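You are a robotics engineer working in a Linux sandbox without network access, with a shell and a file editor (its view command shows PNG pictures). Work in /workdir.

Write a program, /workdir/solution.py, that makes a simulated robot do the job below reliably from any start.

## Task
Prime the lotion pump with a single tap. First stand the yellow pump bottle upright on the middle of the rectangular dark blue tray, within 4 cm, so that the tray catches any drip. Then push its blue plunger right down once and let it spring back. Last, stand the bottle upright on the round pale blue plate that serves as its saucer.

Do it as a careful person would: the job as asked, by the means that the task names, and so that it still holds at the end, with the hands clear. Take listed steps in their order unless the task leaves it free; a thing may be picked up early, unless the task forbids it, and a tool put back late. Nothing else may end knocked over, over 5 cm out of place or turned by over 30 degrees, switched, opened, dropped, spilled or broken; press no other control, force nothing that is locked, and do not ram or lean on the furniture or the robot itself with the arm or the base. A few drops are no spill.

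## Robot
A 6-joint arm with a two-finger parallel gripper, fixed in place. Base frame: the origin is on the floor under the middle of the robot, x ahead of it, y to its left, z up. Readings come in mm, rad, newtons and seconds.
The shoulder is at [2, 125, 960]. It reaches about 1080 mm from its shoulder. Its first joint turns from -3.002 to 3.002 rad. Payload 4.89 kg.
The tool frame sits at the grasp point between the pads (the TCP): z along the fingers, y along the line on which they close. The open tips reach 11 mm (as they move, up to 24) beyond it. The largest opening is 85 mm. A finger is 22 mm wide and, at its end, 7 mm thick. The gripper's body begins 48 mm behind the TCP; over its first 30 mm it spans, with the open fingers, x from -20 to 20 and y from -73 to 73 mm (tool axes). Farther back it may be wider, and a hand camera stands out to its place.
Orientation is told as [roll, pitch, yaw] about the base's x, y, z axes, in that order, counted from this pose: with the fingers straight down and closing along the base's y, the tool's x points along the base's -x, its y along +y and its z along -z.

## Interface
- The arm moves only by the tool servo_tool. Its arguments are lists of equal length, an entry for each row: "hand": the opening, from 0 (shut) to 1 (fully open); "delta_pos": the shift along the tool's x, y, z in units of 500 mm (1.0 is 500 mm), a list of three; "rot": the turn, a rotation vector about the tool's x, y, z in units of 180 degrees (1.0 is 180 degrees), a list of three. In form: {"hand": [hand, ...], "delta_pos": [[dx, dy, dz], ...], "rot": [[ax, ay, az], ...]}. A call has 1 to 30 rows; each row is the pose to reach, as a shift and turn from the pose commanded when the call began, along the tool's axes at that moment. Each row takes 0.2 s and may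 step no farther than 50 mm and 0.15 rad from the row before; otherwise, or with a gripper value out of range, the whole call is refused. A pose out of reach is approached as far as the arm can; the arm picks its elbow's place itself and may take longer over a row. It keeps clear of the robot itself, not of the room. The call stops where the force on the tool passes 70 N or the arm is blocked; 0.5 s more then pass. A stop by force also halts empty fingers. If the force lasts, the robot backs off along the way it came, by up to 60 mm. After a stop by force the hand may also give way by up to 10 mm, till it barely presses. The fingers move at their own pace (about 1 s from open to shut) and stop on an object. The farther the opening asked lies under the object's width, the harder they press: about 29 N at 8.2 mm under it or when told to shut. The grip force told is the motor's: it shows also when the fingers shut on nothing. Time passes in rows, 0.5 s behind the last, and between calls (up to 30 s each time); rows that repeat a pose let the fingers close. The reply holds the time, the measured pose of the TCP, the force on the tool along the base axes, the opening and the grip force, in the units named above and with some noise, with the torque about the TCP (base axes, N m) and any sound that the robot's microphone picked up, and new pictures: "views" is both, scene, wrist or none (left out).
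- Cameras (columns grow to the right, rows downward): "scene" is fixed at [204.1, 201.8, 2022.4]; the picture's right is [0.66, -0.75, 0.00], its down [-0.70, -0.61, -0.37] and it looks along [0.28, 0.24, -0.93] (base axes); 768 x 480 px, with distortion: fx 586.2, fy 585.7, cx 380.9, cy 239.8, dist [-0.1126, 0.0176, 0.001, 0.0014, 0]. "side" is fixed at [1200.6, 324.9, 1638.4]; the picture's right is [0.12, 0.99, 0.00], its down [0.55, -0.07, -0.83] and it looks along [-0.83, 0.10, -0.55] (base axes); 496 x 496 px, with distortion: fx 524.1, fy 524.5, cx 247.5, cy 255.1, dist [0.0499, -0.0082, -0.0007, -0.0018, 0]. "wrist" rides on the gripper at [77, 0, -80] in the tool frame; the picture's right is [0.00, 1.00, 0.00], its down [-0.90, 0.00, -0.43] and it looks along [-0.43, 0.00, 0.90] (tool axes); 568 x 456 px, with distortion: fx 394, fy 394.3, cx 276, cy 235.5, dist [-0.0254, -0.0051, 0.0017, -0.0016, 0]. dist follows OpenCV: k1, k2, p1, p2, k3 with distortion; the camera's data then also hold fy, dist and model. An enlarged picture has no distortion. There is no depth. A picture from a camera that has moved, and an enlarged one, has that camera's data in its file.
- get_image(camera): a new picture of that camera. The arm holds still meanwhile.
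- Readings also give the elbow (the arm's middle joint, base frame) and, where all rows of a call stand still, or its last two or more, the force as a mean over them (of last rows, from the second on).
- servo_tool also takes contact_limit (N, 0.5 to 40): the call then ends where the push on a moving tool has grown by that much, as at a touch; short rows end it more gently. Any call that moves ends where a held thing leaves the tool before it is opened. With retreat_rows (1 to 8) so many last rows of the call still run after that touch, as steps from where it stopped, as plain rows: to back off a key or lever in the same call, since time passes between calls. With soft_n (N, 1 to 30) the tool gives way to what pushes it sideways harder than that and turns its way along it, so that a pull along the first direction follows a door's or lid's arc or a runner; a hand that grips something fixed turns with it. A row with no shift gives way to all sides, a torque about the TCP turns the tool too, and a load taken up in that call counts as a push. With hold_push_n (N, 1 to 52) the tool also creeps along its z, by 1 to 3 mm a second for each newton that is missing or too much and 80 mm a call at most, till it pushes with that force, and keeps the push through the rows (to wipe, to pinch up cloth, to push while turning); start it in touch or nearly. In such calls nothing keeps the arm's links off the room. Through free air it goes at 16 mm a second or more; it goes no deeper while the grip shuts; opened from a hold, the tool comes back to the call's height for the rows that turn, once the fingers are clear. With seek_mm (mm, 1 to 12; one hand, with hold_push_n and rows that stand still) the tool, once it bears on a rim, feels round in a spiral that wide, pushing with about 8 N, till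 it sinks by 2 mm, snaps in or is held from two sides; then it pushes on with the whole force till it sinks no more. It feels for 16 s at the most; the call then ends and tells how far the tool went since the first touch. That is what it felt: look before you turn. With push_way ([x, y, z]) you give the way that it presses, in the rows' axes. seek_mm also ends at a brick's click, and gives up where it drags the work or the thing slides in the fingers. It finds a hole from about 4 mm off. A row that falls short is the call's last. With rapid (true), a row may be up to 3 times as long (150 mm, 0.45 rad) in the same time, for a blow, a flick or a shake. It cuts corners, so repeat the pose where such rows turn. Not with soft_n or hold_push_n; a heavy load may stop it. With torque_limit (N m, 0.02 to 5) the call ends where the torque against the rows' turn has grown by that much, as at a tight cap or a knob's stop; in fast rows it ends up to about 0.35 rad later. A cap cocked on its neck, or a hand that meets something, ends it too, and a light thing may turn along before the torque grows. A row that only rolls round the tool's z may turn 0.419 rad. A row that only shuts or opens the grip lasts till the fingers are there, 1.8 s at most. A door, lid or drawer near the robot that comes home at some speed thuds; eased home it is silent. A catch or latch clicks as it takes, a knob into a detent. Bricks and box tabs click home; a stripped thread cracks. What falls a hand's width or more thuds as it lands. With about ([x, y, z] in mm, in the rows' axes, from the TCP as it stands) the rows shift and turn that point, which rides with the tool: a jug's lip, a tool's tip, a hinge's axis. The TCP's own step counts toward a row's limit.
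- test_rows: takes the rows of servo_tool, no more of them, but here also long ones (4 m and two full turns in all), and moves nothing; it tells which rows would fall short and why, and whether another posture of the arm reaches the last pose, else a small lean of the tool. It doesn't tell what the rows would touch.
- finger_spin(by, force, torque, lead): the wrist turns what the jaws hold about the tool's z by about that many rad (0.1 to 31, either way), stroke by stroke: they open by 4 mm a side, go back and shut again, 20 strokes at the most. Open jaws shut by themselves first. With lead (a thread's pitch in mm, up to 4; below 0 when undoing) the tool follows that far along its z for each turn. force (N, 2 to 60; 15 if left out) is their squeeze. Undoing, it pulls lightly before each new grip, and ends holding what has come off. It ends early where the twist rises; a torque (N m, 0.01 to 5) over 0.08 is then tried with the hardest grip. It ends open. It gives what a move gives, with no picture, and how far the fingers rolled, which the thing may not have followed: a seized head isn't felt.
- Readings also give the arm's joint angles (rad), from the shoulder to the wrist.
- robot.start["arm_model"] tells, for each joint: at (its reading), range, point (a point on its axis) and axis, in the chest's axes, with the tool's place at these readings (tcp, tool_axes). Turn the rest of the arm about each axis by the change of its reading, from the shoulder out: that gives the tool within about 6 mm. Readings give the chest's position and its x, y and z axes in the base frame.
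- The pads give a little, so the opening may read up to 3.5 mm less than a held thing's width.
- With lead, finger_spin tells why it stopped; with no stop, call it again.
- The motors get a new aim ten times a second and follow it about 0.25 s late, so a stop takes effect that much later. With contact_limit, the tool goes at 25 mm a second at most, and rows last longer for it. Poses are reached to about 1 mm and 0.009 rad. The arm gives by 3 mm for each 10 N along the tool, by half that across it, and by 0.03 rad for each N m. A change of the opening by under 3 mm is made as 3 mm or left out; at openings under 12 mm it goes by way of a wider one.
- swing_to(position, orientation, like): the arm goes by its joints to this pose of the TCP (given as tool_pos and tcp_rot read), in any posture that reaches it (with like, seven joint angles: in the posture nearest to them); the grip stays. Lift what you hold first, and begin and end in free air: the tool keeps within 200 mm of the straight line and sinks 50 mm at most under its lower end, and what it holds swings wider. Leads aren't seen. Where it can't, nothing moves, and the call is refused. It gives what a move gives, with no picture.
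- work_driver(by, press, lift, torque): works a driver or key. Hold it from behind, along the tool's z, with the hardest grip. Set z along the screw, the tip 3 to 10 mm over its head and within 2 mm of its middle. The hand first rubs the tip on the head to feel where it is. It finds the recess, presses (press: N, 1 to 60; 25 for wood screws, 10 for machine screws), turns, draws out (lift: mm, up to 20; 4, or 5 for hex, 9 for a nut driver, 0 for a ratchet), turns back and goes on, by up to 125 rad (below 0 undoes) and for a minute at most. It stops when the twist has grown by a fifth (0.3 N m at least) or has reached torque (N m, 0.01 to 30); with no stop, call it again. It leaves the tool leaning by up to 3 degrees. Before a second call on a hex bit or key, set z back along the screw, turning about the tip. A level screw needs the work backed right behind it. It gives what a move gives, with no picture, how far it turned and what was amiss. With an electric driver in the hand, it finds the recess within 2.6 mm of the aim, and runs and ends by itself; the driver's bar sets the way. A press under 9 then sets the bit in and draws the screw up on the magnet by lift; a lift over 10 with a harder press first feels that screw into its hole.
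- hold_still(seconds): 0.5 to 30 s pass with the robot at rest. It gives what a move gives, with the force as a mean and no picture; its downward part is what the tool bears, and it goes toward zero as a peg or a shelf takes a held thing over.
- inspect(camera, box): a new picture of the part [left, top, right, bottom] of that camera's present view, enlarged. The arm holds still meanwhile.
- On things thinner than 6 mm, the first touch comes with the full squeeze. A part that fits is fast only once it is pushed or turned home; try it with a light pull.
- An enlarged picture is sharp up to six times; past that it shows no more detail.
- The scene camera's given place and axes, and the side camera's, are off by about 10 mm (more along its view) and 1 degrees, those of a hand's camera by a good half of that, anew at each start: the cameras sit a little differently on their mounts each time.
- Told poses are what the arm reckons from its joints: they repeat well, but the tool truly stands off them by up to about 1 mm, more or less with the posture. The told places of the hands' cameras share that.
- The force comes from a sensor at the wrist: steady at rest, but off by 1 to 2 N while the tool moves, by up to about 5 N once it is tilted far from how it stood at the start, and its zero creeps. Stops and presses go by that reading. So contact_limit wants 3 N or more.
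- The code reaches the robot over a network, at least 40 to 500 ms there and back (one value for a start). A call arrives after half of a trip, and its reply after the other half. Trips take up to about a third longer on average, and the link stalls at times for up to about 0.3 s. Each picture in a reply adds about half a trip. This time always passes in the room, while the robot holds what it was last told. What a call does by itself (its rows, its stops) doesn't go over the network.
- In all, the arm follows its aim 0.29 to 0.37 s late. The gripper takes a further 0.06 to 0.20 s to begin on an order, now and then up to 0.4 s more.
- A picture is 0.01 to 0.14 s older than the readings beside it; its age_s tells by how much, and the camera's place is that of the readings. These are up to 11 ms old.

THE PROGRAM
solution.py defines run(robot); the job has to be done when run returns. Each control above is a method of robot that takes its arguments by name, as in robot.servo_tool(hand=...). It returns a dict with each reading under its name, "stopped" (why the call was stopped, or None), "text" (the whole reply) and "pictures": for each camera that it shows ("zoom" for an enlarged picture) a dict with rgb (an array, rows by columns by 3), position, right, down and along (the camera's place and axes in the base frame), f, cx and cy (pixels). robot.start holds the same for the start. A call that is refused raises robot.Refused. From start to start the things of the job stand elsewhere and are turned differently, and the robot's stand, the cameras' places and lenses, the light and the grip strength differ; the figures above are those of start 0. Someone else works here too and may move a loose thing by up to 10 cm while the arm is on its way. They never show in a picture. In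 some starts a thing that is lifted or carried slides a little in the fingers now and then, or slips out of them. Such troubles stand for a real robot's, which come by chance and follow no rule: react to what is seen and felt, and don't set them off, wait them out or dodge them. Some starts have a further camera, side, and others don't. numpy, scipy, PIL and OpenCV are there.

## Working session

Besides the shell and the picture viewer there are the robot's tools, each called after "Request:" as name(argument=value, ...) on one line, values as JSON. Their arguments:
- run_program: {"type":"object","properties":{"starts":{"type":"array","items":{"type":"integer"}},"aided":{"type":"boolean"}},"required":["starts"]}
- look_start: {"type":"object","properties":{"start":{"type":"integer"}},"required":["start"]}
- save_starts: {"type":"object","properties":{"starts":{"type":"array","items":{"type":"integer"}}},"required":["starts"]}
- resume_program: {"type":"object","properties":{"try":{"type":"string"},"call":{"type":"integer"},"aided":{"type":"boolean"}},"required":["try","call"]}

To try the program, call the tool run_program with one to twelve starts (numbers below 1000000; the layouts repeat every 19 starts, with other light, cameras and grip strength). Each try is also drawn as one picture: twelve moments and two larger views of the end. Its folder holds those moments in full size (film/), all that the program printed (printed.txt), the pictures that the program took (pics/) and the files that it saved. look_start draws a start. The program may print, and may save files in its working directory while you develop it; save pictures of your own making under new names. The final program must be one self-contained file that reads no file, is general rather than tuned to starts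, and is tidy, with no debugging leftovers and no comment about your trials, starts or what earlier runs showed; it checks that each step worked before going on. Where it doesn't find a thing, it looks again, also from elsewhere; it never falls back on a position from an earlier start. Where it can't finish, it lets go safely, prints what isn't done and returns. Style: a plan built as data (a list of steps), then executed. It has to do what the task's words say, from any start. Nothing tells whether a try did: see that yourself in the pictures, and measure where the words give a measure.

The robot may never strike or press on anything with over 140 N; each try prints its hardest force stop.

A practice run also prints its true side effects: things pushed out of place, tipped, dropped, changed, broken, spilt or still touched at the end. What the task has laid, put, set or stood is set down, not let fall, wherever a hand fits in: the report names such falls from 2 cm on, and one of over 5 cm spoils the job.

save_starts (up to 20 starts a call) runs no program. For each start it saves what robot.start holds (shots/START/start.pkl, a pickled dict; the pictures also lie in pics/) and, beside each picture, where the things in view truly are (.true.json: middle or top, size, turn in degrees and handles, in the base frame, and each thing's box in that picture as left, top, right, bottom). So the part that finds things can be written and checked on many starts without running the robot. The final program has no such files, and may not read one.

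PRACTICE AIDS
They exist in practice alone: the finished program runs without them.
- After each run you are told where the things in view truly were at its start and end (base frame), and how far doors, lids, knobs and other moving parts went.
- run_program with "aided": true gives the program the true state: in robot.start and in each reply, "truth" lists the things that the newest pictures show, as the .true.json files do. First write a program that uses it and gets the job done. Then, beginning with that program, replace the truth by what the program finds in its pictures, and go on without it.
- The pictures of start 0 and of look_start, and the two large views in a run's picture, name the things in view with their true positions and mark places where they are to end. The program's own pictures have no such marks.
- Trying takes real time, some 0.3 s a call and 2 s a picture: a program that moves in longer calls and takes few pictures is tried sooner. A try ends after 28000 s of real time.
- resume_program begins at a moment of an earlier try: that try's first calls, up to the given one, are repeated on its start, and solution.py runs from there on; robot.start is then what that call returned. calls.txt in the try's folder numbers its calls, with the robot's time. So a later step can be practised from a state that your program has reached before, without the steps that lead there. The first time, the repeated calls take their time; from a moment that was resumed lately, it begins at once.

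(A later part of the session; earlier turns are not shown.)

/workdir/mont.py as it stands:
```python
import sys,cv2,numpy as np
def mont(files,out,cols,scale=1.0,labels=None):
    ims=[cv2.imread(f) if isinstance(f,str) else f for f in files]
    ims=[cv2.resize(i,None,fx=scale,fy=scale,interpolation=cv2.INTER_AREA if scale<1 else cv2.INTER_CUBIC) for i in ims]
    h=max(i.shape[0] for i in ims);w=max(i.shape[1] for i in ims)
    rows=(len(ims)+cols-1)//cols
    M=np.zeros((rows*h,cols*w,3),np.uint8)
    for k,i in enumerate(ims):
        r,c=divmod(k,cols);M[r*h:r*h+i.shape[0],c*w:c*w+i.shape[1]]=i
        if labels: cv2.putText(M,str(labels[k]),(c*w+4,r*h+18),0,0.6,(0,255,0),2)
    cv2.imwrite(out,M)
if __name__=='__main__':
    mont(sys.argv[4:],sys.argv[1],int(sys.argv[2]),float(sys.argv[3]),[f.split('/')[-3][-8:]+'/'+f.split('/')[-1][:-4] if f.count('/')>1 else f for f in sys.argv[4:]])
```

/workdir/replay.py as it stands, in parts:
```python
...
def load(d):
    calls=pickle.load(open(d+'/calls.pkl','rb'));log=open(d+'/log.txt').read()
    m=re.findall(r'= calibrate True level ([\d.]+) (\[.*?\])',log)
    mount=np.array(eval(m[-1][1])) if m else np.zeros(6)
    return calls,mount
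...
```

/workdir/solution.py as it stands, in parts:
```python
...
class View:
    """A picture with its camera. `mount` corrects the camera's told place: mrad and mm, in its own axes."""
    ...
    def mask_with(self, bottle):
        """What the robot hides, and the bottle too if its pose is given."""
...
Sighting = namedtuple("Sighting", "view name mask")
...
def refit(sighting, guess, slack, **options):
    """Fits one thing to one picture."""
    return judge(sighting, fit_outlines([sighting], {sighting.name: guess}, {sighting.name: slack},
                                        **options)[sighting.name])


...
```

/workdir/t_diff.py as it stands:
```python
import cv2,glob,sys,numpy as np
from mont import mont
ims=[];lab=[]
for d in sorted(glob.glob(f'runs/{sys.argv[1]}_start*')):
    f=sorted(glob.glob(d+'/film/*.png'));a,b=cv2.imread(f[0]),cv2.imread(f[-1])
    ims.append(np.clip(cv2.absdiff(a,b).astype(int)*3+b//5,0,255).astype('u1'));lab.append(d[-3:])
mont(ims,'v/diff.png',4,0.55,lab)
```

View /workdir/v/tray.png

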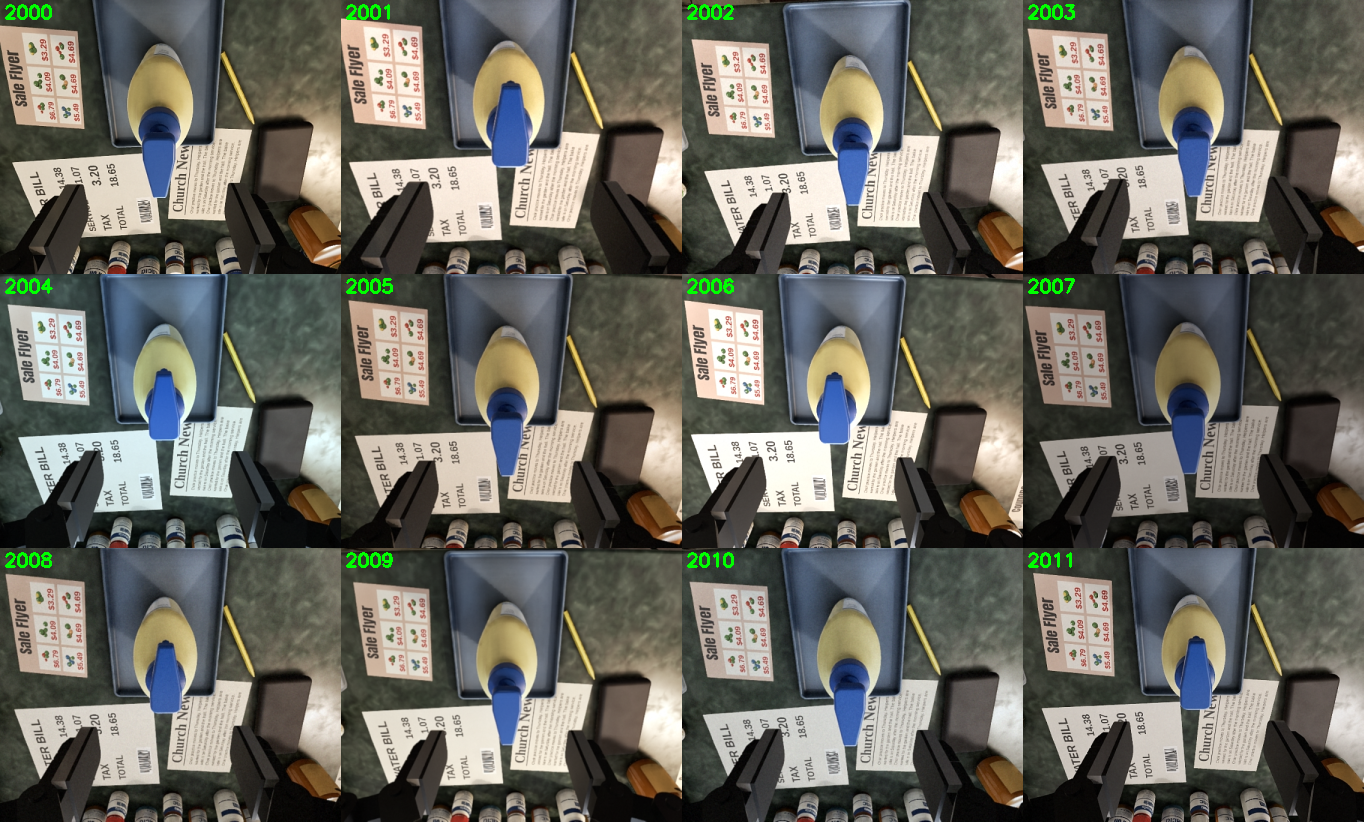

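View /workdir/v/diff.png

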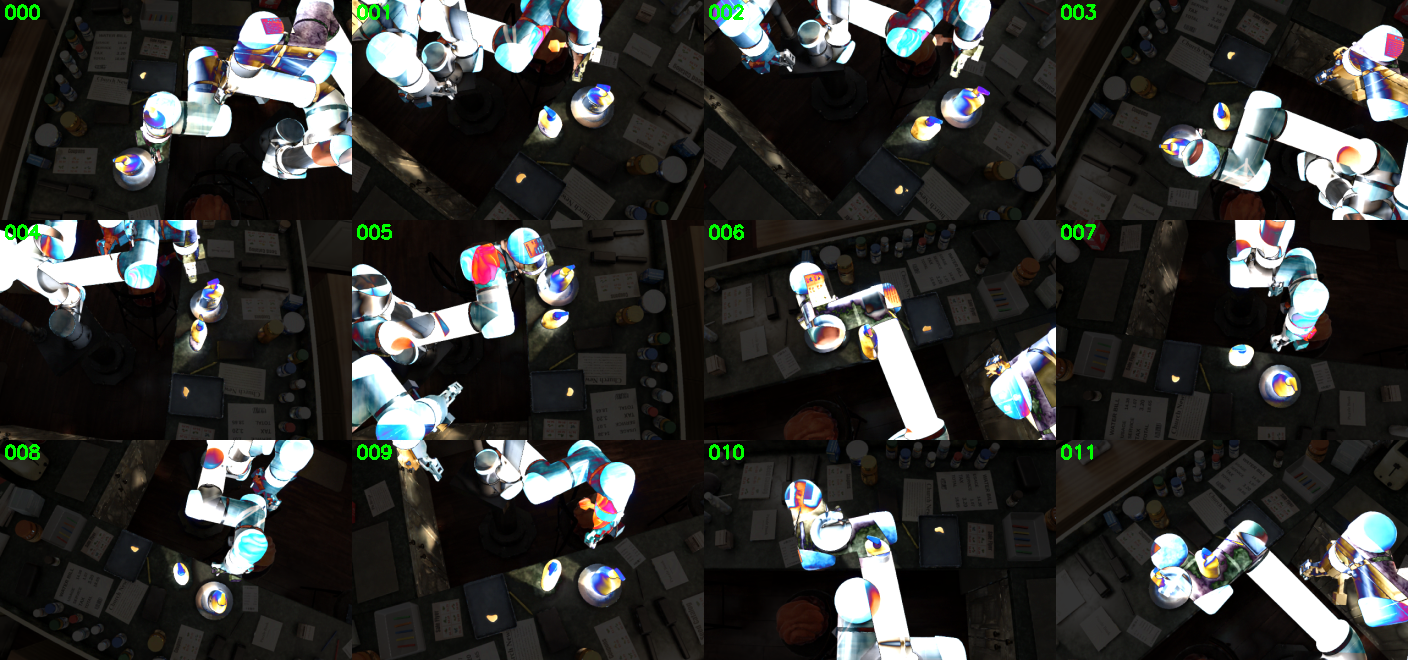

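Request:
run_program(starts=[2012,2013,2014,2015,2016,2017,2018,45210,77341,130577,508113,912406], aided=false)

```text
start 2012: the program ran to its end; ended at 102 s after 72 calls; force stops 0; side effects: none; picture: runs/017_start2012/film.png
truly, at the start (base frame, mm): lotion pump bottle middle [452.0, 499.0, 1021.0], turned 77.0 degrees; plastic tray inside top [703.0, 351.0, 914.0], turned -135.0 degrees; lotion pump bottle pump middle [449.0, 489.0, 1153.0], slid to -0.0 (shut 0.0, open 13.0); side plate middle [389.0, 700.0, 922.0], turned -135.0 degrees
truly, at the end (base frame, mm): lotion pump bottle middle [389.0, 702.0, 1026.0], turned 64.0 degrees; plastic tray inside top [703.0, 351.0, 914.0], turned -135.0 degrees; lotion pump bottle pump middle [385.0, 693.0, 1158.0], slid to -0.0 (shut 0.0, open 13.0); side plate middle [389.0, 700.0, 922.0], turned -135.0 degrees; receipt middle [198.0, 792.0, 911.0], its own corners [[262.0, 834.0, 910.0], [189.0, 868.0, 910.0], [134.0, 750.0, 910.0], [207.0, 716.0, 910.0]], 100% lying open
truly, parts that move: lotion pump bottle pump slides from 0 (shut) to 13 (open) mm: -0 at the start, -0 to 13 on the way, -0 at the end; clothespin jaw turns from 0 (shut) to 12 (open) degrees: -0 at the start, -0 to -0 on the way, -0 at the end; clothespin jaw turns from 0 (shut) to 12 (open) degrees: -0 at the start, -0 to -0 on the way, -0 at the end; clothespin jaw turns from 0 (shut) to 12 (open) degrees: -0 at the start, -0 to -0 on the way, -0 at the end; clothespin jaw turns from 0 (shut) to 12 (open) degrees: -0 at the start, -0 to -0 on the way, -0 at the end
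Done: the pump is primed and the bottle stands on the plate.

start 2013: the program ran to its end; ended at 131 s after 85 calls; force stops 0; side effects: none; picture: runs/017_start2013/film.png
truly, at the start (base frame, mm): lotion pump bottle middle [515.0, 500.0, 1021.0], turned 146.0 degrees; plastic tray inside top [703.0, 280.0, 914.0], turned -135.0 degrees; lotion pump bottle pump middle [524.0, 495.0, 1153.0], slid to -0.0 (shut 0.0, open 13.0); side plate middle [404.0, 647.0, 922.0], turned -55.0 degrees
truly, at the end (base frame, mm): lotion pump bottle middle [404.0, 647.0, 1026.0], turned -117.0 degrees; plastic tray inside top [703.0, 280.0, 914.0], turned -135.0 degrees; lotion pump bottle pump middle [408.0, 656.0, 1158.0], slid to -0.0 (shut 0.0, open 13.0); side plate middle [404.0, 647.0, 922.0], turned -55.0 degrees; receipt middle [198.0, 721.0, 911.0], its own corners [[262.0, 763.0, 910.0], [189.0, 797.0, 910.0], [134.0, 679.0, 910.0], [207.0, 645.0, 910.0]], 100% lying open; ballpoint pen middle [317.0, 815.0, 914.0], turned -55.0 degrees; lid middle [707.0, 721.0, 1054.0], turned -127.0 degrees
truly, parts that move: lotion pump bottle pump slides from 0 (shut) to 13 (open) mm: -0 at the start, -0 to 13 on the way, -0 at the end; clothespin jaw turns from 0 (shut) to 12 (open) degrees: -0 at the start, -0 to -0 on the way, -0 at the end; clothespin jaw turns from 0 (shut) to 12 (open) degrees: -0 at the start, -0 to -0 on the way, -0 at the end; clothespin jaw turns from 0 (shut) to 12 (open) degrees: -0 at the start, -0 to -0 on the way, -0 at the end; clothespin jaw turns from 0 (shut) to 12 (open) degrees: -0 at the start, -0 to -0 on the way, -0 at the end
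The bottle has slipped.
Done: the pump is primed and the bottle stands on the plate.

start 2014: the program ran to its end; ended at 92 s after 71 calls; force stops 0; side effects: none; picture: runs/017_start2014/film.png
truly, at the start (base frame, mm): lotion pump bottle middle [440.0, 513.0, 1021.0], turned 52.0 degrees; plastic tray inside top [667.0, 316.0, 914.0], turned -135.0 degrees; lotion pump bottle pump middle [434.0, 506.0, 1153.0], slid to -0.0 (shut 0.0, open 13.0); side plate middle [374.0, 685.0, 922.0], turned -135.0 degrees
truly, at the end (base frame, mm): lotion pump bottle middle [373.0, 684.0, 1026.0], turned 66.0 degrees; plastic tray inside top [667.0, 316.0, 914.0], turned -135.0 degrees; lotion pump bottle pump middle [369.0, 675.0, 1158.0], slid to -0.0 (shut 0.0, open 13.0); side plate middle [374.0, 685.0, 922.0], turned -135.0 degrees; receipt middle [162.0, 757.0, 911.0], its own corners [[226.0, 799.0, 910.0], [154.0, 832.0, 910.0], [99.0, 715.0, 910.0], [171.0, 681.0, 910.0]], 100% lying open; lid middle [672.0, 757.0, 1054.0], turned -127.0 degrees; ballpoint pen middle [281.0, 850.0, 914.0], turned -55.0 degrees
truly, parts that move: lotion pump bottle pump slides from 0 (shut) to 13 (open) mm: -0 at the start, -0 to 13 on the way, -0 at the end; clothespin jaw turns from 0 (shut) to 12 (open) degrees: -0 at the start, -0 to -0 on the way, -0 at the end
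Done: the pump is primed and the bottle stands on the plate.

start 2015: the program ran to its end; ended at 89 s after 73 calls; force stops 0; side effects: none; picture: runs/017_start2015/film.png
truly, at the start (base frame, mm): lotion pump bottle middle [452.0, 467.0, 1021.0], turned -135.0 degrees; plastic tray inside top [632.0, 280.0, 914.0], turned -135.0 degrees; lotion pump bottle pump middle [459.0, 474.0, 1153.0], slid to -0.0 (shut 0.0, open 13.0); side plate middle [351.0, 616.0, 922.0], turned 30.0 degrees
truly, at the end (base frame, mm): lotion pump bottle middle [350.0, 615.0, 1026.0], turned -115.0 degrees; plastic tray inside top [632.0, 280.0, 914.0], turned -135.0 degrees; lotion pump bottle pump middle [354.0, 624.0, 1158.0], slid to -0.0 (shut 0.0, open 13.0); side plate middle [351.0, 616.0, 922.0], turned 30.0 degrees; lid middle [636.0, 721.0, 1054.0], turned -127.0 degrees; receipt middle [127.0, 721.0, 911.0], its own corners [[191.0, 763.0, 910.0], [118.0, 797.0, 910.0], [63.0, 679.0, 910.0], [136.0, 645.0, 910.0]], 100% lying open
truly, parts that move: lotion pump bottle pump slides from 0 (shut) to 13 (open) mm: -0 at the start, -0 to 13 on the way, -0 at the end; clothespin jaw turns from 0 (shut) to 12 (open) degrees: -0 at the start, -0 to -0 on the way, -0 at the end
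Done: the pump is primed and the bottle stands on the plate.

start 2016: the program ran to its end; ended at 92 s after 73 calls; force stops 0; side effects: none; picture: runs/017_start2016/film.png
truly, at the start (base frame, mm): lotion pump bottle middle [505.0, 432.0, 1021.0], turned 40.0 degrees; plastic tray inside top [738.0, 316.0, 914.0], turned -135.0 degrees; lotion pump bottle pump middle [498.0, 426.0, 1153.0], slid to -0.0 (shut 0.0, open 13.0); side plate middle [430.0, 658.0, 922.0], turned 134.0 degrees
truly, at the end (base frame, mm): lotion pump bottle middle [431.0, 658.0, 1026.0], turned 54.0 degrees; plastic tray inside top [738.0, 316.0, 914.0], turned -135.0 degrees; lotion pump bottle pump middle [425.0, 650.0, 1158.0], slid to -0.0 (shut 0.0, open 13.0); side plate middle [430.0, 658.0, 922.0], turned 134.0 degrees; receipt middle [233.0, 757.0, 911.0], its own corners [[297.0, 799.0, 910.0], [224.0, 832.0, 910.0], [169.0, 715.0, 910.0], [242.0, 681.0, 910.0]], 100% lying open
truly, parts that move: lotion pump bottle pump slides from 0 (shut) to 13 (open) mm: -0 at the start, -0 to 13 on the way, -0 at the end; clothespin jaw turns from 0 (shut) to 12 (open) degrees: -0 at the start, -0 to -0 on the way, -0 at the end; clothespin jaw turns from 0 (shut) to 12 (open) degrees: -0 at the start, -0 to -0 on the way, -0 at the end; clothespin jaw turns from 0 (shut) to 12 (open) degrees: -0 at the start, -0 to -0 on the way, -0 at the end; clothespin jaw turns from 0 (shut) to 12 (open) degrees: -0 at the start, -0 to -0 on the way, -0 at the end
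Done: the pump is primed and the bottle stands on the plate.

start 2017: the program ran to its end; ended at 94 s after 71 calls; force stops 0; side effects: none; picture: runs/017_start2017/film.png
truly, at the start (base frame, mm): lotion pump bottle middle [434.0, 489.0, 1021.0], turned -160.0 degrees; plastic tray inside top [632.0, 351.0, 914.0], turned -135.0 degrees; lotion pump bottle pump middle [443.0, 493.0, 1153.0], slid to -0.0 (shut 0.0, open 13.0); side plate middle [318.0, 700.0, 922.0], turned -135.0 degrees
truly, at the end (base frame, mm): lotion pump bottle middle [318.0, 699.0, 1026.0], turned -109.0 degrees; plastic tray inside top [632.0, 351.0, 914.0], turned -135.0 degrees; lotion pump bottle pump middle [321.0, 708.0, 1158.0], slid to -0.0 (shut 0.0, open 13.0); side plate middle [318.0, 700.0, 922.0], turned -135.0 degrees; receipt middle [127.0, 792.0, 911.0], its own corners [[191.0, 834.0, 910.0], [118.0, 868.0, 910.0], [63.0, 750.0, 910.0], [136.0, 716.0, 910.0]], 100% lying open
truly, parts that move: lotion pump bottle pump slides from 0 (shut) to 13 (open) mm: -0 at the start, -0 to 13 on the way, -0 at the end
Done: the pump is primed and the bottle stands on the plate.

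start 2018: the program ran to its end; ended at 96 s after 72 calls; force stops 0; side effects: none; picture: runs/017_start2018/film.png
truly, at the start (base frame, mm): lotion pump bottle middle [460.0, 443.0, 1021.0], turned -154.0 degrees; plastic tray inside top [667.0, 316.0, 914.0], turned -135.0 degrees; lotion pump bottle pump middle [468.0, 447.0, 1153.0], slid to -0.0 (shut 0.0, open 13.0); side plate middle [394.0, 641.0, 922.0], turned 44.0 degrees
truly, at the end (base frame, mm): lotion pump bottle middle [393.0, 640.0, 1026.0], turned -117.0 degrees; plastic tray inside top [667.0, 316.0, 914.0], turned -135.0 degrees; lotion pump bottle pump middle [398.0, 649.0, 1158.0], slid to -0.0 (shut 0.0, open 13.0); side plate middle [394.0, 641.0, 922.0], turned 44.0 degrees; lid middle [672.0, 757.0, 1054.0], turned -127.0 degrees; ballpoint pen middle [596.0, 424.0, 914.0], turned -16.0 degrees
truly, parts that move: lotion pump bottle pump slides from 0 (shut) to 13 (open) mm: -0 at the start, -0 to 13 on the way, -0 at the end
Done: the pump is primed and the bottle stands on the plate.

start 45210: the program ran to its end; ended at 99 s after 71 calls; force stops 0; side effects: none; picture: runs/017_start45210/film.png
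truly, at the start (base frame, mm): lotion pump bottle middle [509.0, 446.0, 1021.0], turned -39.0 degrees; plastic tray inside top [703.0, 280.0, 914.0], turned -135.0 degrees; lotion pump bottle pump middle [501.0, 452.0, 1153.0], slid to -0.0 (shut 0.0, open 13.0); side plate middle [411.0, 617.0, 922.0], turned 139.0 degrees
truly, at the end (base frame, mm): lotion pump bottle middle [411.0, 616.0, 1026.0], turned 61.0 degrees; plastic tray inside top [703.0, 280.0, 914.0], turned -135.0 degrees; lotion pump bottle pump middle [406.0, 607.0, 1158.0], slid to -0.0 (shut 0.0, open 13.0); side plate middle [411.0, 617.0, 922.0], turned 139.0 degrees; receipt middle [198.0, 721.0, 911.0], its own corners [[262.0, 763.0, 910.0], [189.0, 797.0, 910.0], [134.0, 679.0, 910.0], [207.0, 645.0, 910.0]], 100% lying open
truly, parts that move: lotion pump bottle pump slides from 0 (shut) to 13 (open) mm: -0 at the start, -0 to 13 on the way, -0 at the end; clothespin jaw turns from 0 (shut) to 12 (open) degrees: -0 at the start, -0 to -0 on the way, -0 at the end; clothespin jaw turns from 0 (shut) to 12 (open) degrees: -0 at the start, -0 to -0 on the way, -0 at the end; clothespin jaw turns from 0 (shut) to 12 (open) degrees: -0 at the start, -0 to -0 on the way, -0 at the end
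Done: the pump is primed and the bottle stands on the plate.

start 77341: the program ran to its end; ended at 92 s after 71 calls; force stops 0; side effects: none; picture: runs/017_start77341/film.png
truly, at the start (base frame, mm): lotion pump bottle middle [402.0, 463.0, 1021.0], turned 58.0 degrees; plastic tray inside top [667.0, 316.0, 914.0], turned -135.0 degrees; lotion pump bottle pump middle [397.0, 455.0, 1153.0], slid to -0.0 (shut 0.0, open 13.0); side plate middle [364.0, 680.0, 922.0], turned 129.0 degrees
truly, at the end (base frame, mm): lotion pump bottle middle [363.0, 679.0, 1026.0], turned 65.0 degrees; plastic tray inside top [667.0, 316.0, 914.0], turned -135.0 degrees; lotion pump bottle pump middle [359.0, 670.0, 1158.0], slid to -0.0 (shut 0.0, open 13.0); side plate middle [364.0, 680.0, 922.0], turned 129.0 degrees; receipt middle [162.0, 757.0, 911.0], its own corners [[226.0, 799.0, 910.0], [154.0, 832.0, 910.0], [99.0, 715.0, 910.0], [171.0, 681.0, 910.0]], 100% lying open; ballpoint pen middle [281.0, 850.0, 914.0], turned -55.0 degrees
truly, parts that move: lotion pump bottle pump slides from 0 (shut) to 13 (open) mm: -0 at the start, -0 to 13 on the way, -0 at the end; clothespin jaw turns from 0 (shut) to 12 (open) degrees: -0 at the start, -0 to -0 on the way, -0 at the end
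Done: the pump is primed and the bottle stands on the plate.

start 130577: the program ran to its end; ended at 102 s after 71 calls; force stops 0; side effects: none; picture: runs/017_start130577/film.png
truly, at the start (base frame, mm): lotion pump bottle middle [509.0, 446.0, 1021.0], turned -39.0 degrees; plastic tray inside top [703.0, 280.0, 914.0], turned -135.0 degrees; lotion pump bottle pump middle [501.0, 452.0, 1153.0], slid to -0.0 (shut 0.0, open 13.0); side plate middle [411.0, 617.0, 922.0], turned 139.0 degrees
truly, at the end (base frame, mm): lotion pump bottle middle [411.0, 615.0, 1026.0], turned 61.0 degrees; plastic tray inside top [703.0, 280.0, 914.0], turned -135.0 degrees; lotion pump bottle pump middle [406.0, 607.0, 1158.0], slid to -0.0 (shut 0.0, open 13.0); side plate middle [411.0, 617.0, 922.0], turned 139.0 degrees; receipt middle [198.0, 721.0, 911.0], its own corners [[262.0, 763.0, 910.0], [189.0, 797.0, 910.0], [134.0, 679.0, 910.0], [207.0, 645.0, 910.0]], 100% lying open
truly, parts that move: lotion pump bottle pump slides from 0 (shut) to 13 (open) mm: -0 at the start, -0 to 13 on the way, -0 at the end
Done: the pump is primed and the bottle stands on the plate.

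start 508113: the program ran to its end; ended at 92 s after 73 calls; force stops 0; side effects: none; picture: runs/017_start508113/film.png
truly, at the start (base frame, mm): lotion pump bottle middle [390.0, 489.0, 1021.0], turned -69.0 degrees; plastic tray inside top [632.0, 351.0, 914.0], turned -135.0 degrees; lotion pump bottle pump middle [386.0, 498.0, 1153.0], slid to -0.0 (shut 0.0, open 13.0); side plate middle [324.0, 726.0, 922.0], turned -149.0 degrees
truly, at the end (base frame, mm): lotion pump bottle middle [324.0, 726.0, 1026.0], turned -107.0 degrees; plastic tray inside top [632.0, 351.0, 914.0], turned -135.0 degrees; lotion pump bottle pump middle [327.0, 735.0, 1158.0], slid to -0.0 (shut 0.0, open 13.0); side plate middle [324.0, 726.0, 922.0], turned -149.0 degrees; receipt middle [127.0, 792.0, 911.0], its own corners [[191.0, 834.0, 910.0], [118.0, 868.0, 910.0], [63.0, 750.0, 910.0], [136.0, 716.0, 910.0]], 100% lying open; ballpoint pen middle [246.0, 886.0, 914.0], turned -55.0 degrees; lid middle [636.0, 792.0, 1054.0], turned -127.0 degrees
truly, parts that move: lotion pump bottle pump slides from 0 (shut) to 13 (open) mm: -0 at the start, -0 to 13 on the way, -0 at the end
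Done: the pump is primed and the bottle stands on the plate.

start 912406: the program ran to its end; ended at 122 s after 84 calls; force stops 0; side effects: none; picture: runs/017_start912406/film.png
truly, at the start (base frame, mm): lotion pump bottle middle [548.0, 472.0, 1021.0], turned -109.0 degrees; plastic tray inside top [738.0, 316.0, 914.0], turned -135.0 degrees; lotion pump bottle pump middle [551.0, 481.0, 1153.0], slid to -0.0 (shut 0.0, open 13.0); side plate middle [450.0, 663.0, 922.0], turned -133.0 degrees
truly, at the end (base frame, mm): lotion pump bottle middle [450.0, 661.0, 1026.0], turned -120.0 degrees; plastic tray inside top [740.0, 319.0, 914.0], turned -135.0 degrees; lotion pump bottle pump middle [455.0, 669.0, 1158.0], slid to -0.0 (shut 0.0, open 13.0); side plate middle [450.0, 663.0, 922.0], turned -133.0 degrees; receipt middle [233.0, 757.0, 911.0], its own corners [[297.0, 799.0, 910.0], [224.0, 832.0, 910.0], [169.0, 715.0, 910.0], [242.0, 681.0, 910.0]], 100% lying open; lid middle [742.0, 757.0, 1054.0], turned -127.0 degrees
truly, parts that move: lotion pump bottle pump slides from 0 (shut) to 13 (open) mm: -0 at the start, -0 to 13 on the way, -0 at the end
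The bottle has slipped.
Done: the pump is primed and the bottle stands on the plate.
```

View /workdir/runs/017_start912406/film.png

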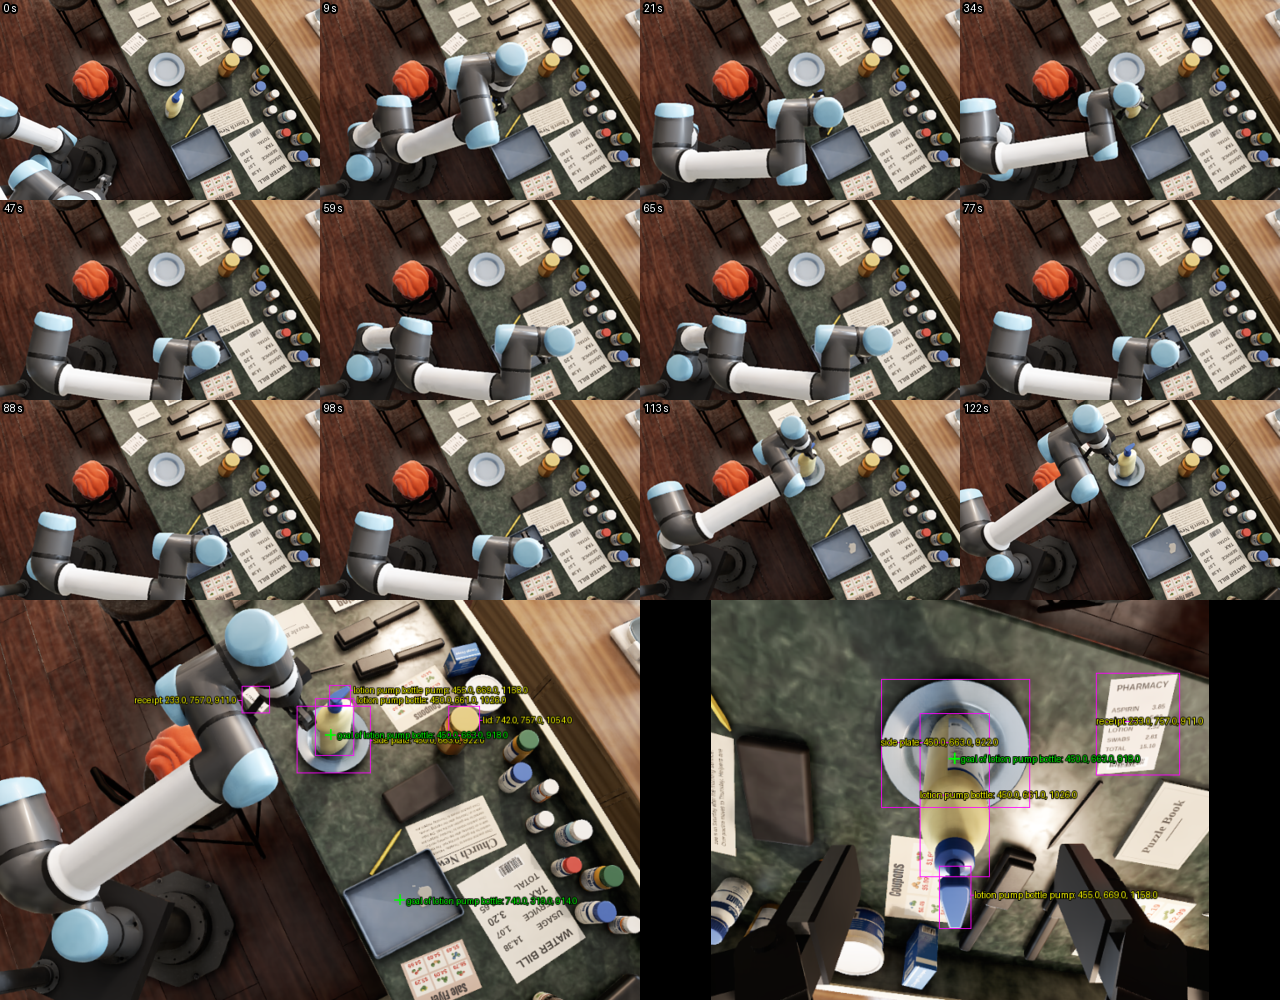

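```bash
cd /workdir && python3 t_tray.py 017; python3 t_diff.py 017; for s in 912406 2013; do echo $s; awk '{printf "%s:%s:%s ", $1,$2,substr($4,1,3)}' runs/017_start$s/calls.txt; echo; done; python3 - <<'E'
import glob
from mont import mont
for s in (912406,2013):
    f=[p for p in sorted(glob.glob(f'runs/017_start{s}/pics/*wrist.png'))][6:]
    mont(f,f'v/w{s}.png',5,0.5,[p[-13:-10] for p in f])
E
```

```text
0577 1 047_wrist.png bottle [700. 279. 927.] 0.95 tray [701. 280. 922.] 0.99 apart 1.3 mm
2012 1 047_wrist.png bottle [699. 351. 916.] 0.95 tray [698. 348. 910.] 0.97 apart 3.0 mm
2013 1 048_wrist.png bottle [704. 274. 910.] 0.98 tray [703. 273. 905.] 0.96 apart 1.6 mm
2014 1 046_wrist.png bottle [669. 313. 927.] 0.98 tray [670. 312. 923.] 0.99 apart 2.0 mm
2015 1 046_wrist.png bottle [631. 281. 912.] 0.96 tray [632. 282. 906.] 0.96 apart 1.3 mm
2016 1 047_wrist.png bottle [737. 310. 914.] 0.98 tray [737. 309. 909.] 0.97 apart 1.0 mm
2017 1 046_wrist.png bottle [633. 351. 908.] 0.98 tray [634. 350. 902.] 0.99 apart 1.6 mm
2018 1 046_wrist.png bottle [666. 315. 910.] 0.99 tray [666. 314. 905.] 0.99 apart 0.8 mm
5210 1 047_wrist.png bottle [705. 284. 900.] 0.98 tray [705. 284. 895.] 0.99 apart 0.7 mm
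8113 1 048_wrist.png bottle [629. 359. 906.] 0.93 tray [630. 358. 901.] 0.97 apart 1.4 mm
7341 1 046_wrist.png bottle [666. 315. 915.] 0.98 tray [667. 314. 909.] 0.97 apart 1.1 mm
2406 1 047_wrist.png bottle [733. 313. 913.] 0.93 tray [731. 310. 907.] 0.99 apart 3.5 mm
912406
1:1.2:ser 2:1.4:get 3:1.8:get 4:2.2:get 5:5.0:tes 6:8.6:ser 7:8.9:get 8:9.7:tes 9:12.8:ser 10:13.0:get 11:13.7:tes 12:17.0:ser 13:17.3:get 14:18.1:tes 15:21.4:ser 16:21.7:get 17:22.9:tes 18:25.2:ser 19:25.4:get 20:27.1:ser 21:30.2:ser 22:30.4:get 23:31.7:ser 24:33.5:ser 25:35.8:ser 26:36.1:get 27:40.7:ser 28:41.0:get 29:42.9:ser 30:44.4:ser 31:47.1:ser 32:48.8:ser 33:49.1:get 34:51.1:ser 35:53.2:ser 36:53.5:get 37:54.1:tes 38:56.1:ser 39:56.4:get 40:57.0:tes 41:58.9:ser 42:60.8:ser 43:62.5:ser 44:63.6:ser 45:65.2:ser 46:67.7:ser 47:68.0:get 48:68.5:tes 49:70.2:ser 50:70.5:get 51:72.0:ser 52:75.1:ser 53:75.3:get 54:76.6:ser 55:78.5:ser 56:80.1:ser 57:82.0:ser 58:83.8:ser 59:85.9:ser 60:86.2:get 61:86.7:tes 62:88.1:ser 63:88.4:get 64:89.9:ser 65:93.0:ser 66:93.3:get 67:94.5:ser 68:96.2:ser 69:98.2:ser 70:98.5:get 71:105.6:ser 72:107.0:ser 73:107.3:get 74:109.0:ser 75:110.4:ser 76:113.2:ser 77:114.8:ser 78:115.1:get 79:117.0:ser 80:119.1:ser 81:119.3:get 82:119.9:tes 83:121.7:ser 84:122.0:get 
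2013
1:1.2:ser 2:1.6:get 3:2.0:get 4:2.5:get 5:5.6:tes 6:8.8:ser 7:9.0:get 8:9.8:tes 9:12.9:ser 10:13.2:get 11:13.9:tes 12:17.3:ser 13:17.6:get 14:18.4:tes 15:21.8:ser 16:22.0:get 17:23.2:tes 18:28.5:ser 19:28.9:get 20:30.5:ser 21:33.7:ser 22:34.0:get 23:35.3:ser 24:37.3:ser 25:39.7:ser 26:39.9:get 27:45.3:ser 28:45.6:get 29:47.6:ser 30:49.1:ser 31:51.8:ser 32:53.5:ser 33:53.9:get 34:56.0:ser 35:58.4:ser 36:58.7:get 37:59.4:tes 38:61.0:ser 39:61.2:get 40:62.0:tes 41:64.1:ser 42:66.1:ser 43:67.8:ser 44:69.0:ser 45:70.1:ser 46:71.9:ser 47:74.0:ser 48:74.3:get 49:74.8:tes 50:76.4:ser 51:76.7:get 52:78.3:ser 53:81.5:ser 54:81.8:get 55:83.1:ser 56:85.1:ser 57:86.8:ser 58:88.8:ser 59:90.5:ser 60:92.7:ser 61:93.0:get 62:93.7:tes 63:95.3:ser 64:95.6:get 65:97.2:ser 66:100.3:ser 67:100.6:get 68:101.9:ser 69:103.6:ser 70:105.7:ser 71:106.0:get 72:113.2:ser 73:114.7:ser 74:115.0:get 75:116.8:ser 76:118.3:ser 77:121.0:ser 78:122.8:ser 79:123.1:get 80:125.0:ser 81:127.2:ser 82:127.5:get 83:128.1:tes 84:130.1:ser 85:130.4:get 
```

View /workdir/v/w912406.png

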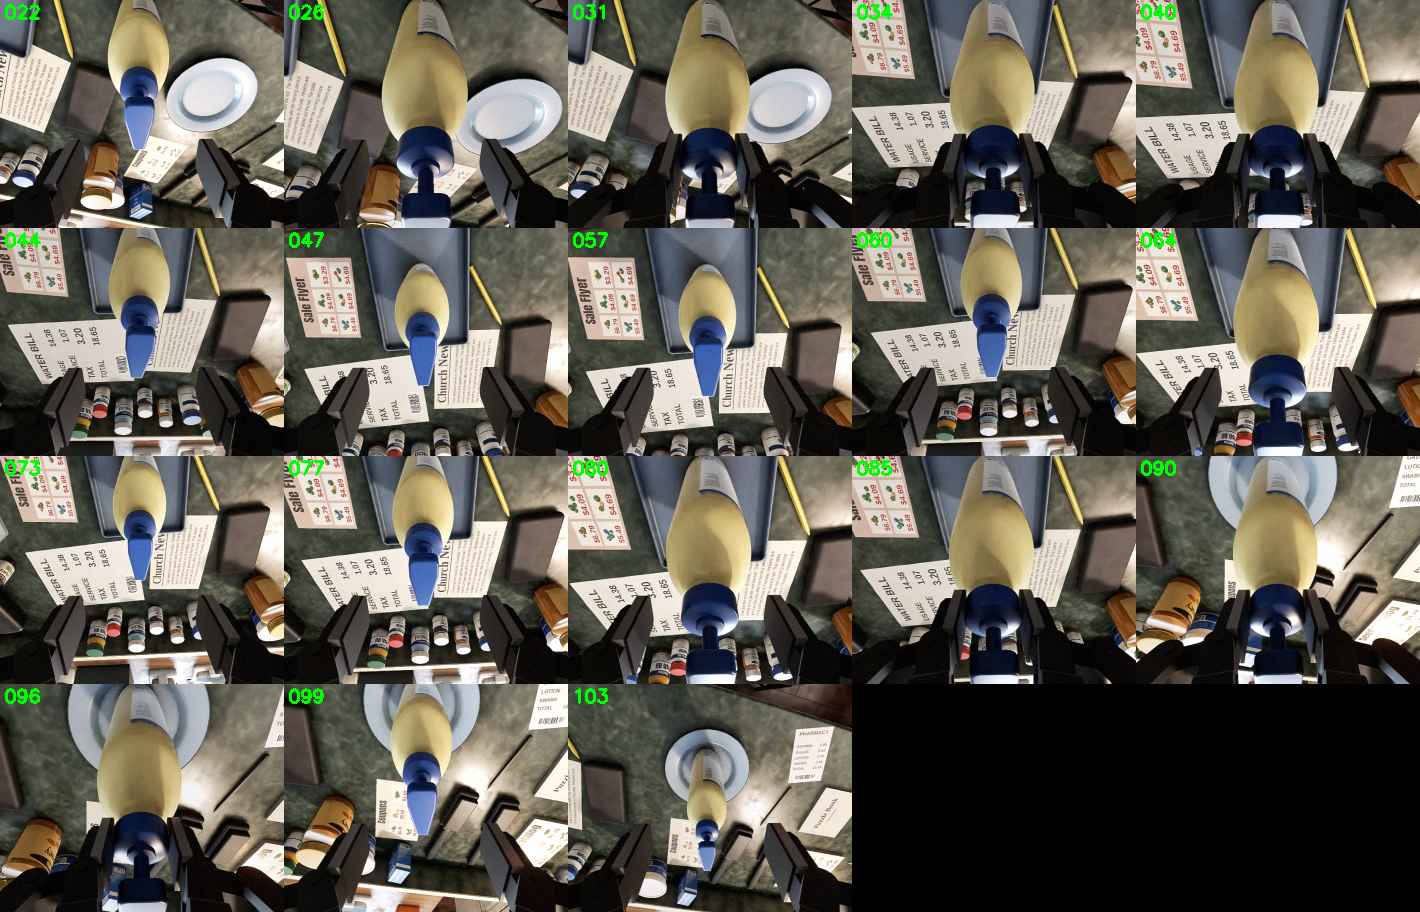

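View /workdir/v/w2013.png

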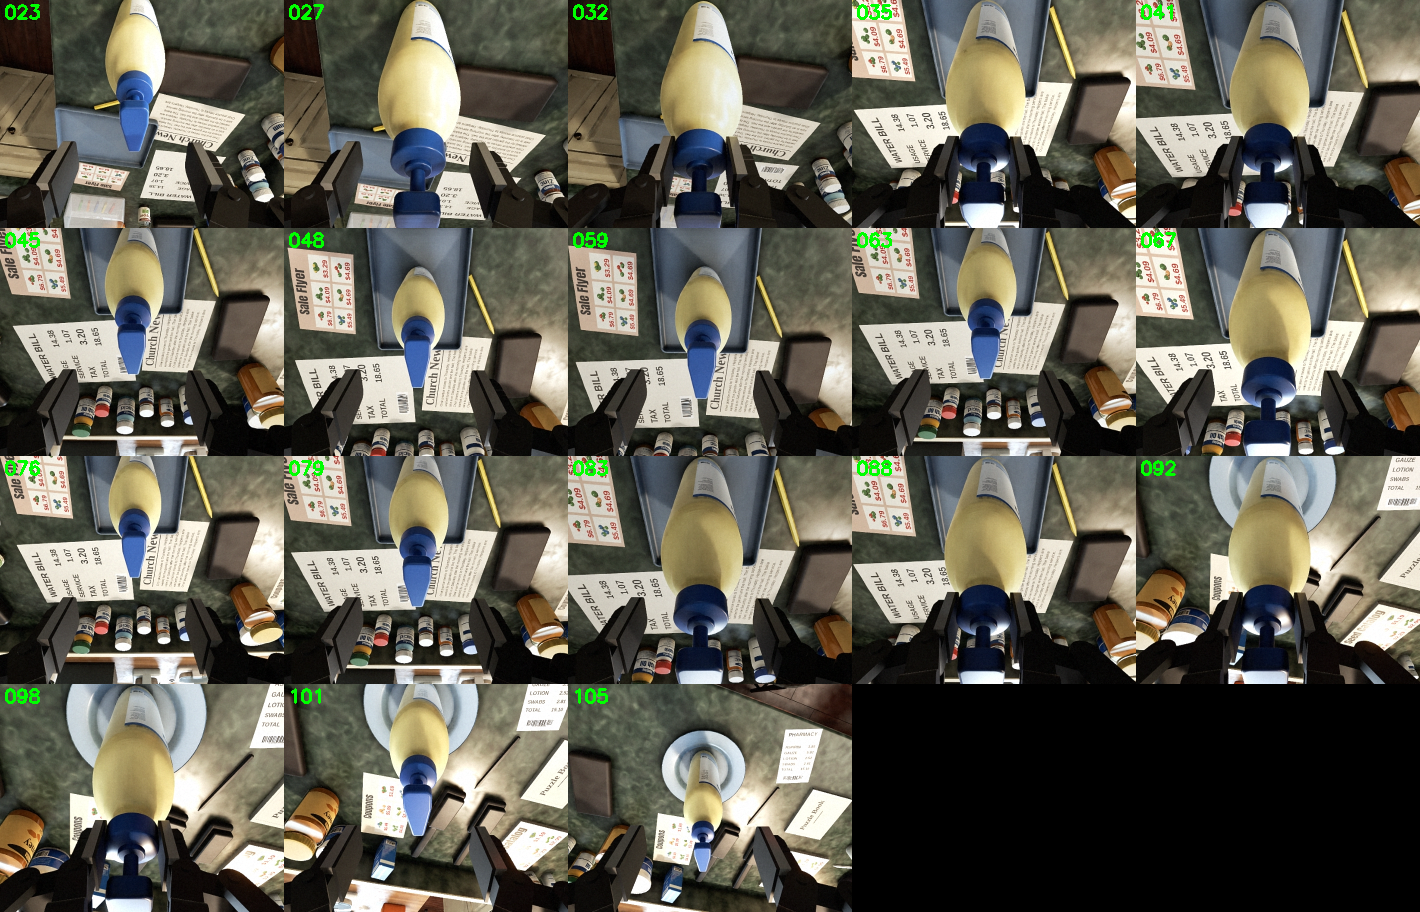

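View /workdir/v/diff.png

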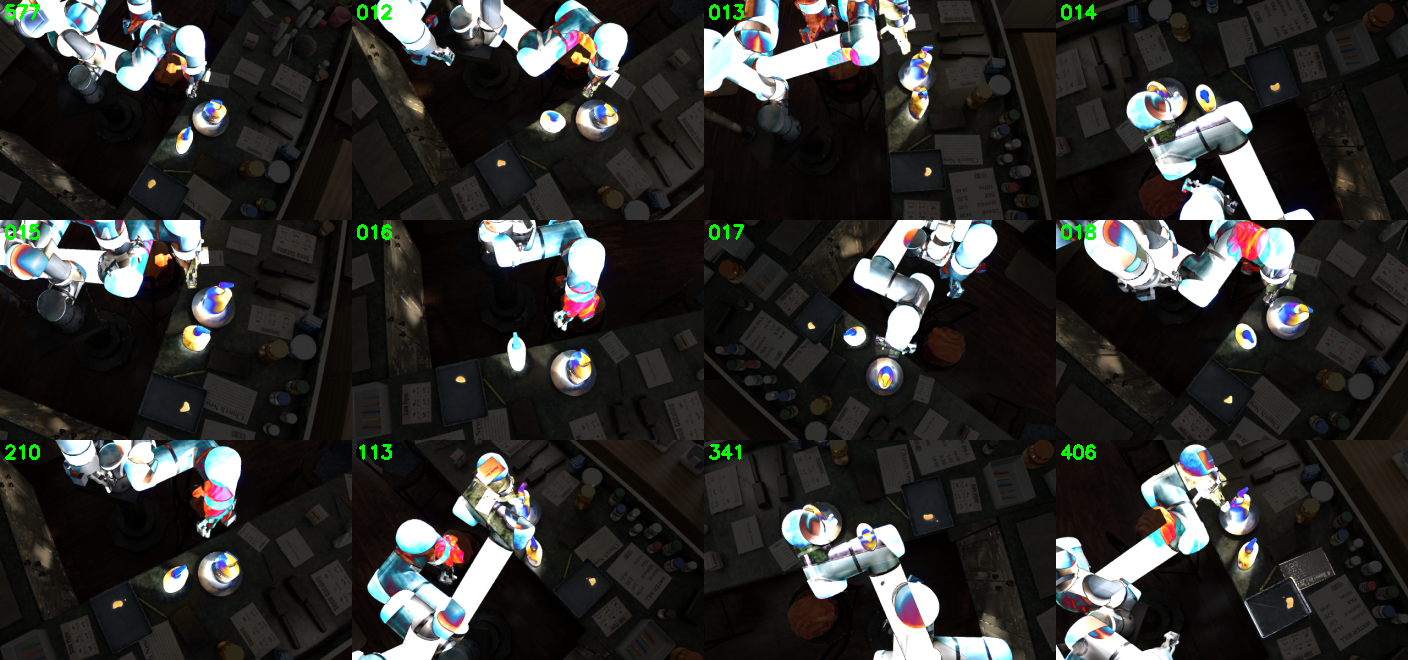

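```bash
cd /workdir && cat > t_when.py <<'E'
import json,cv2,numpy as np
import solution as S
d='runs/017_start912406/pics/'
for n in ('044','060','073','077','047','057'):
    j=json.load(open(d+n+'_wrist.json')); j['rgb']=cv2.imread(d+n+'_wrist.png')[...,::-1].copy()
    v=S.View(j,np.zeros(6))
    sb=S.Sighting(v,'bottle',v.hidden)
    b=S.refit(sb,np.array([733,313,913,0,0,np.radians(-135)]),np.array([30,30,.01,0,0,.4]))
    t=S.refit(S.Sighting(v,'tray',v.mask_with(b.pose)),np.array([731,310,907,0,0,np.radians(45)]),np.array([30,30,.01,0,0,.4]))
    print(n,'cam',j['position'],'bottle',np.round(b.pose[:2],1),'%.2f'%b.support,'tray',np.round(t.pose[:2],1),'%.2f'%t.support)
E
python3 t_when.py; md5sum solution.py runs/017_start912406/solution.py runs/016_start2000/solution.py
```

```text
044 cam [669.1, 246.4, 1270.5] bottle [732.6 312.6] 0.84 tray [731.1 309.1] 0.80
060 cam [664.4, 254.7, 1270.6] bottle [732.4 313.1] 0.83 tray [729.8 309.8] 0.78
073 cam [664.0, 254.3, 1306.7] bottle [734.5 315.8] 0.83 tray [732.7 312.6] 0.86
077 cam [666.3, 257.0, 1270.6] bottle [734.4 315.6] 0.83 tray [732.8 312.7] 0.85
047 cam [680.8, 267.9, 1303.2] bottle [732.5 313.2] 0.76 tray [730.9 310.2] 0.99
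057 cam [681.4, 268.3, 1288.9] bottle [732.3 313.3] 0.77 tray [730.5 310.4] 0.99
2aab2a6e2a08bac19fe6332d8b6e326b  solution.py
2aab2a6e2a08bac19fe6332d8b6e326b  runs/017_start912406/solution.py
2aab2a6e2a08bac19fe6332d8b6e326b  runs/016_start2000/solution.py
```

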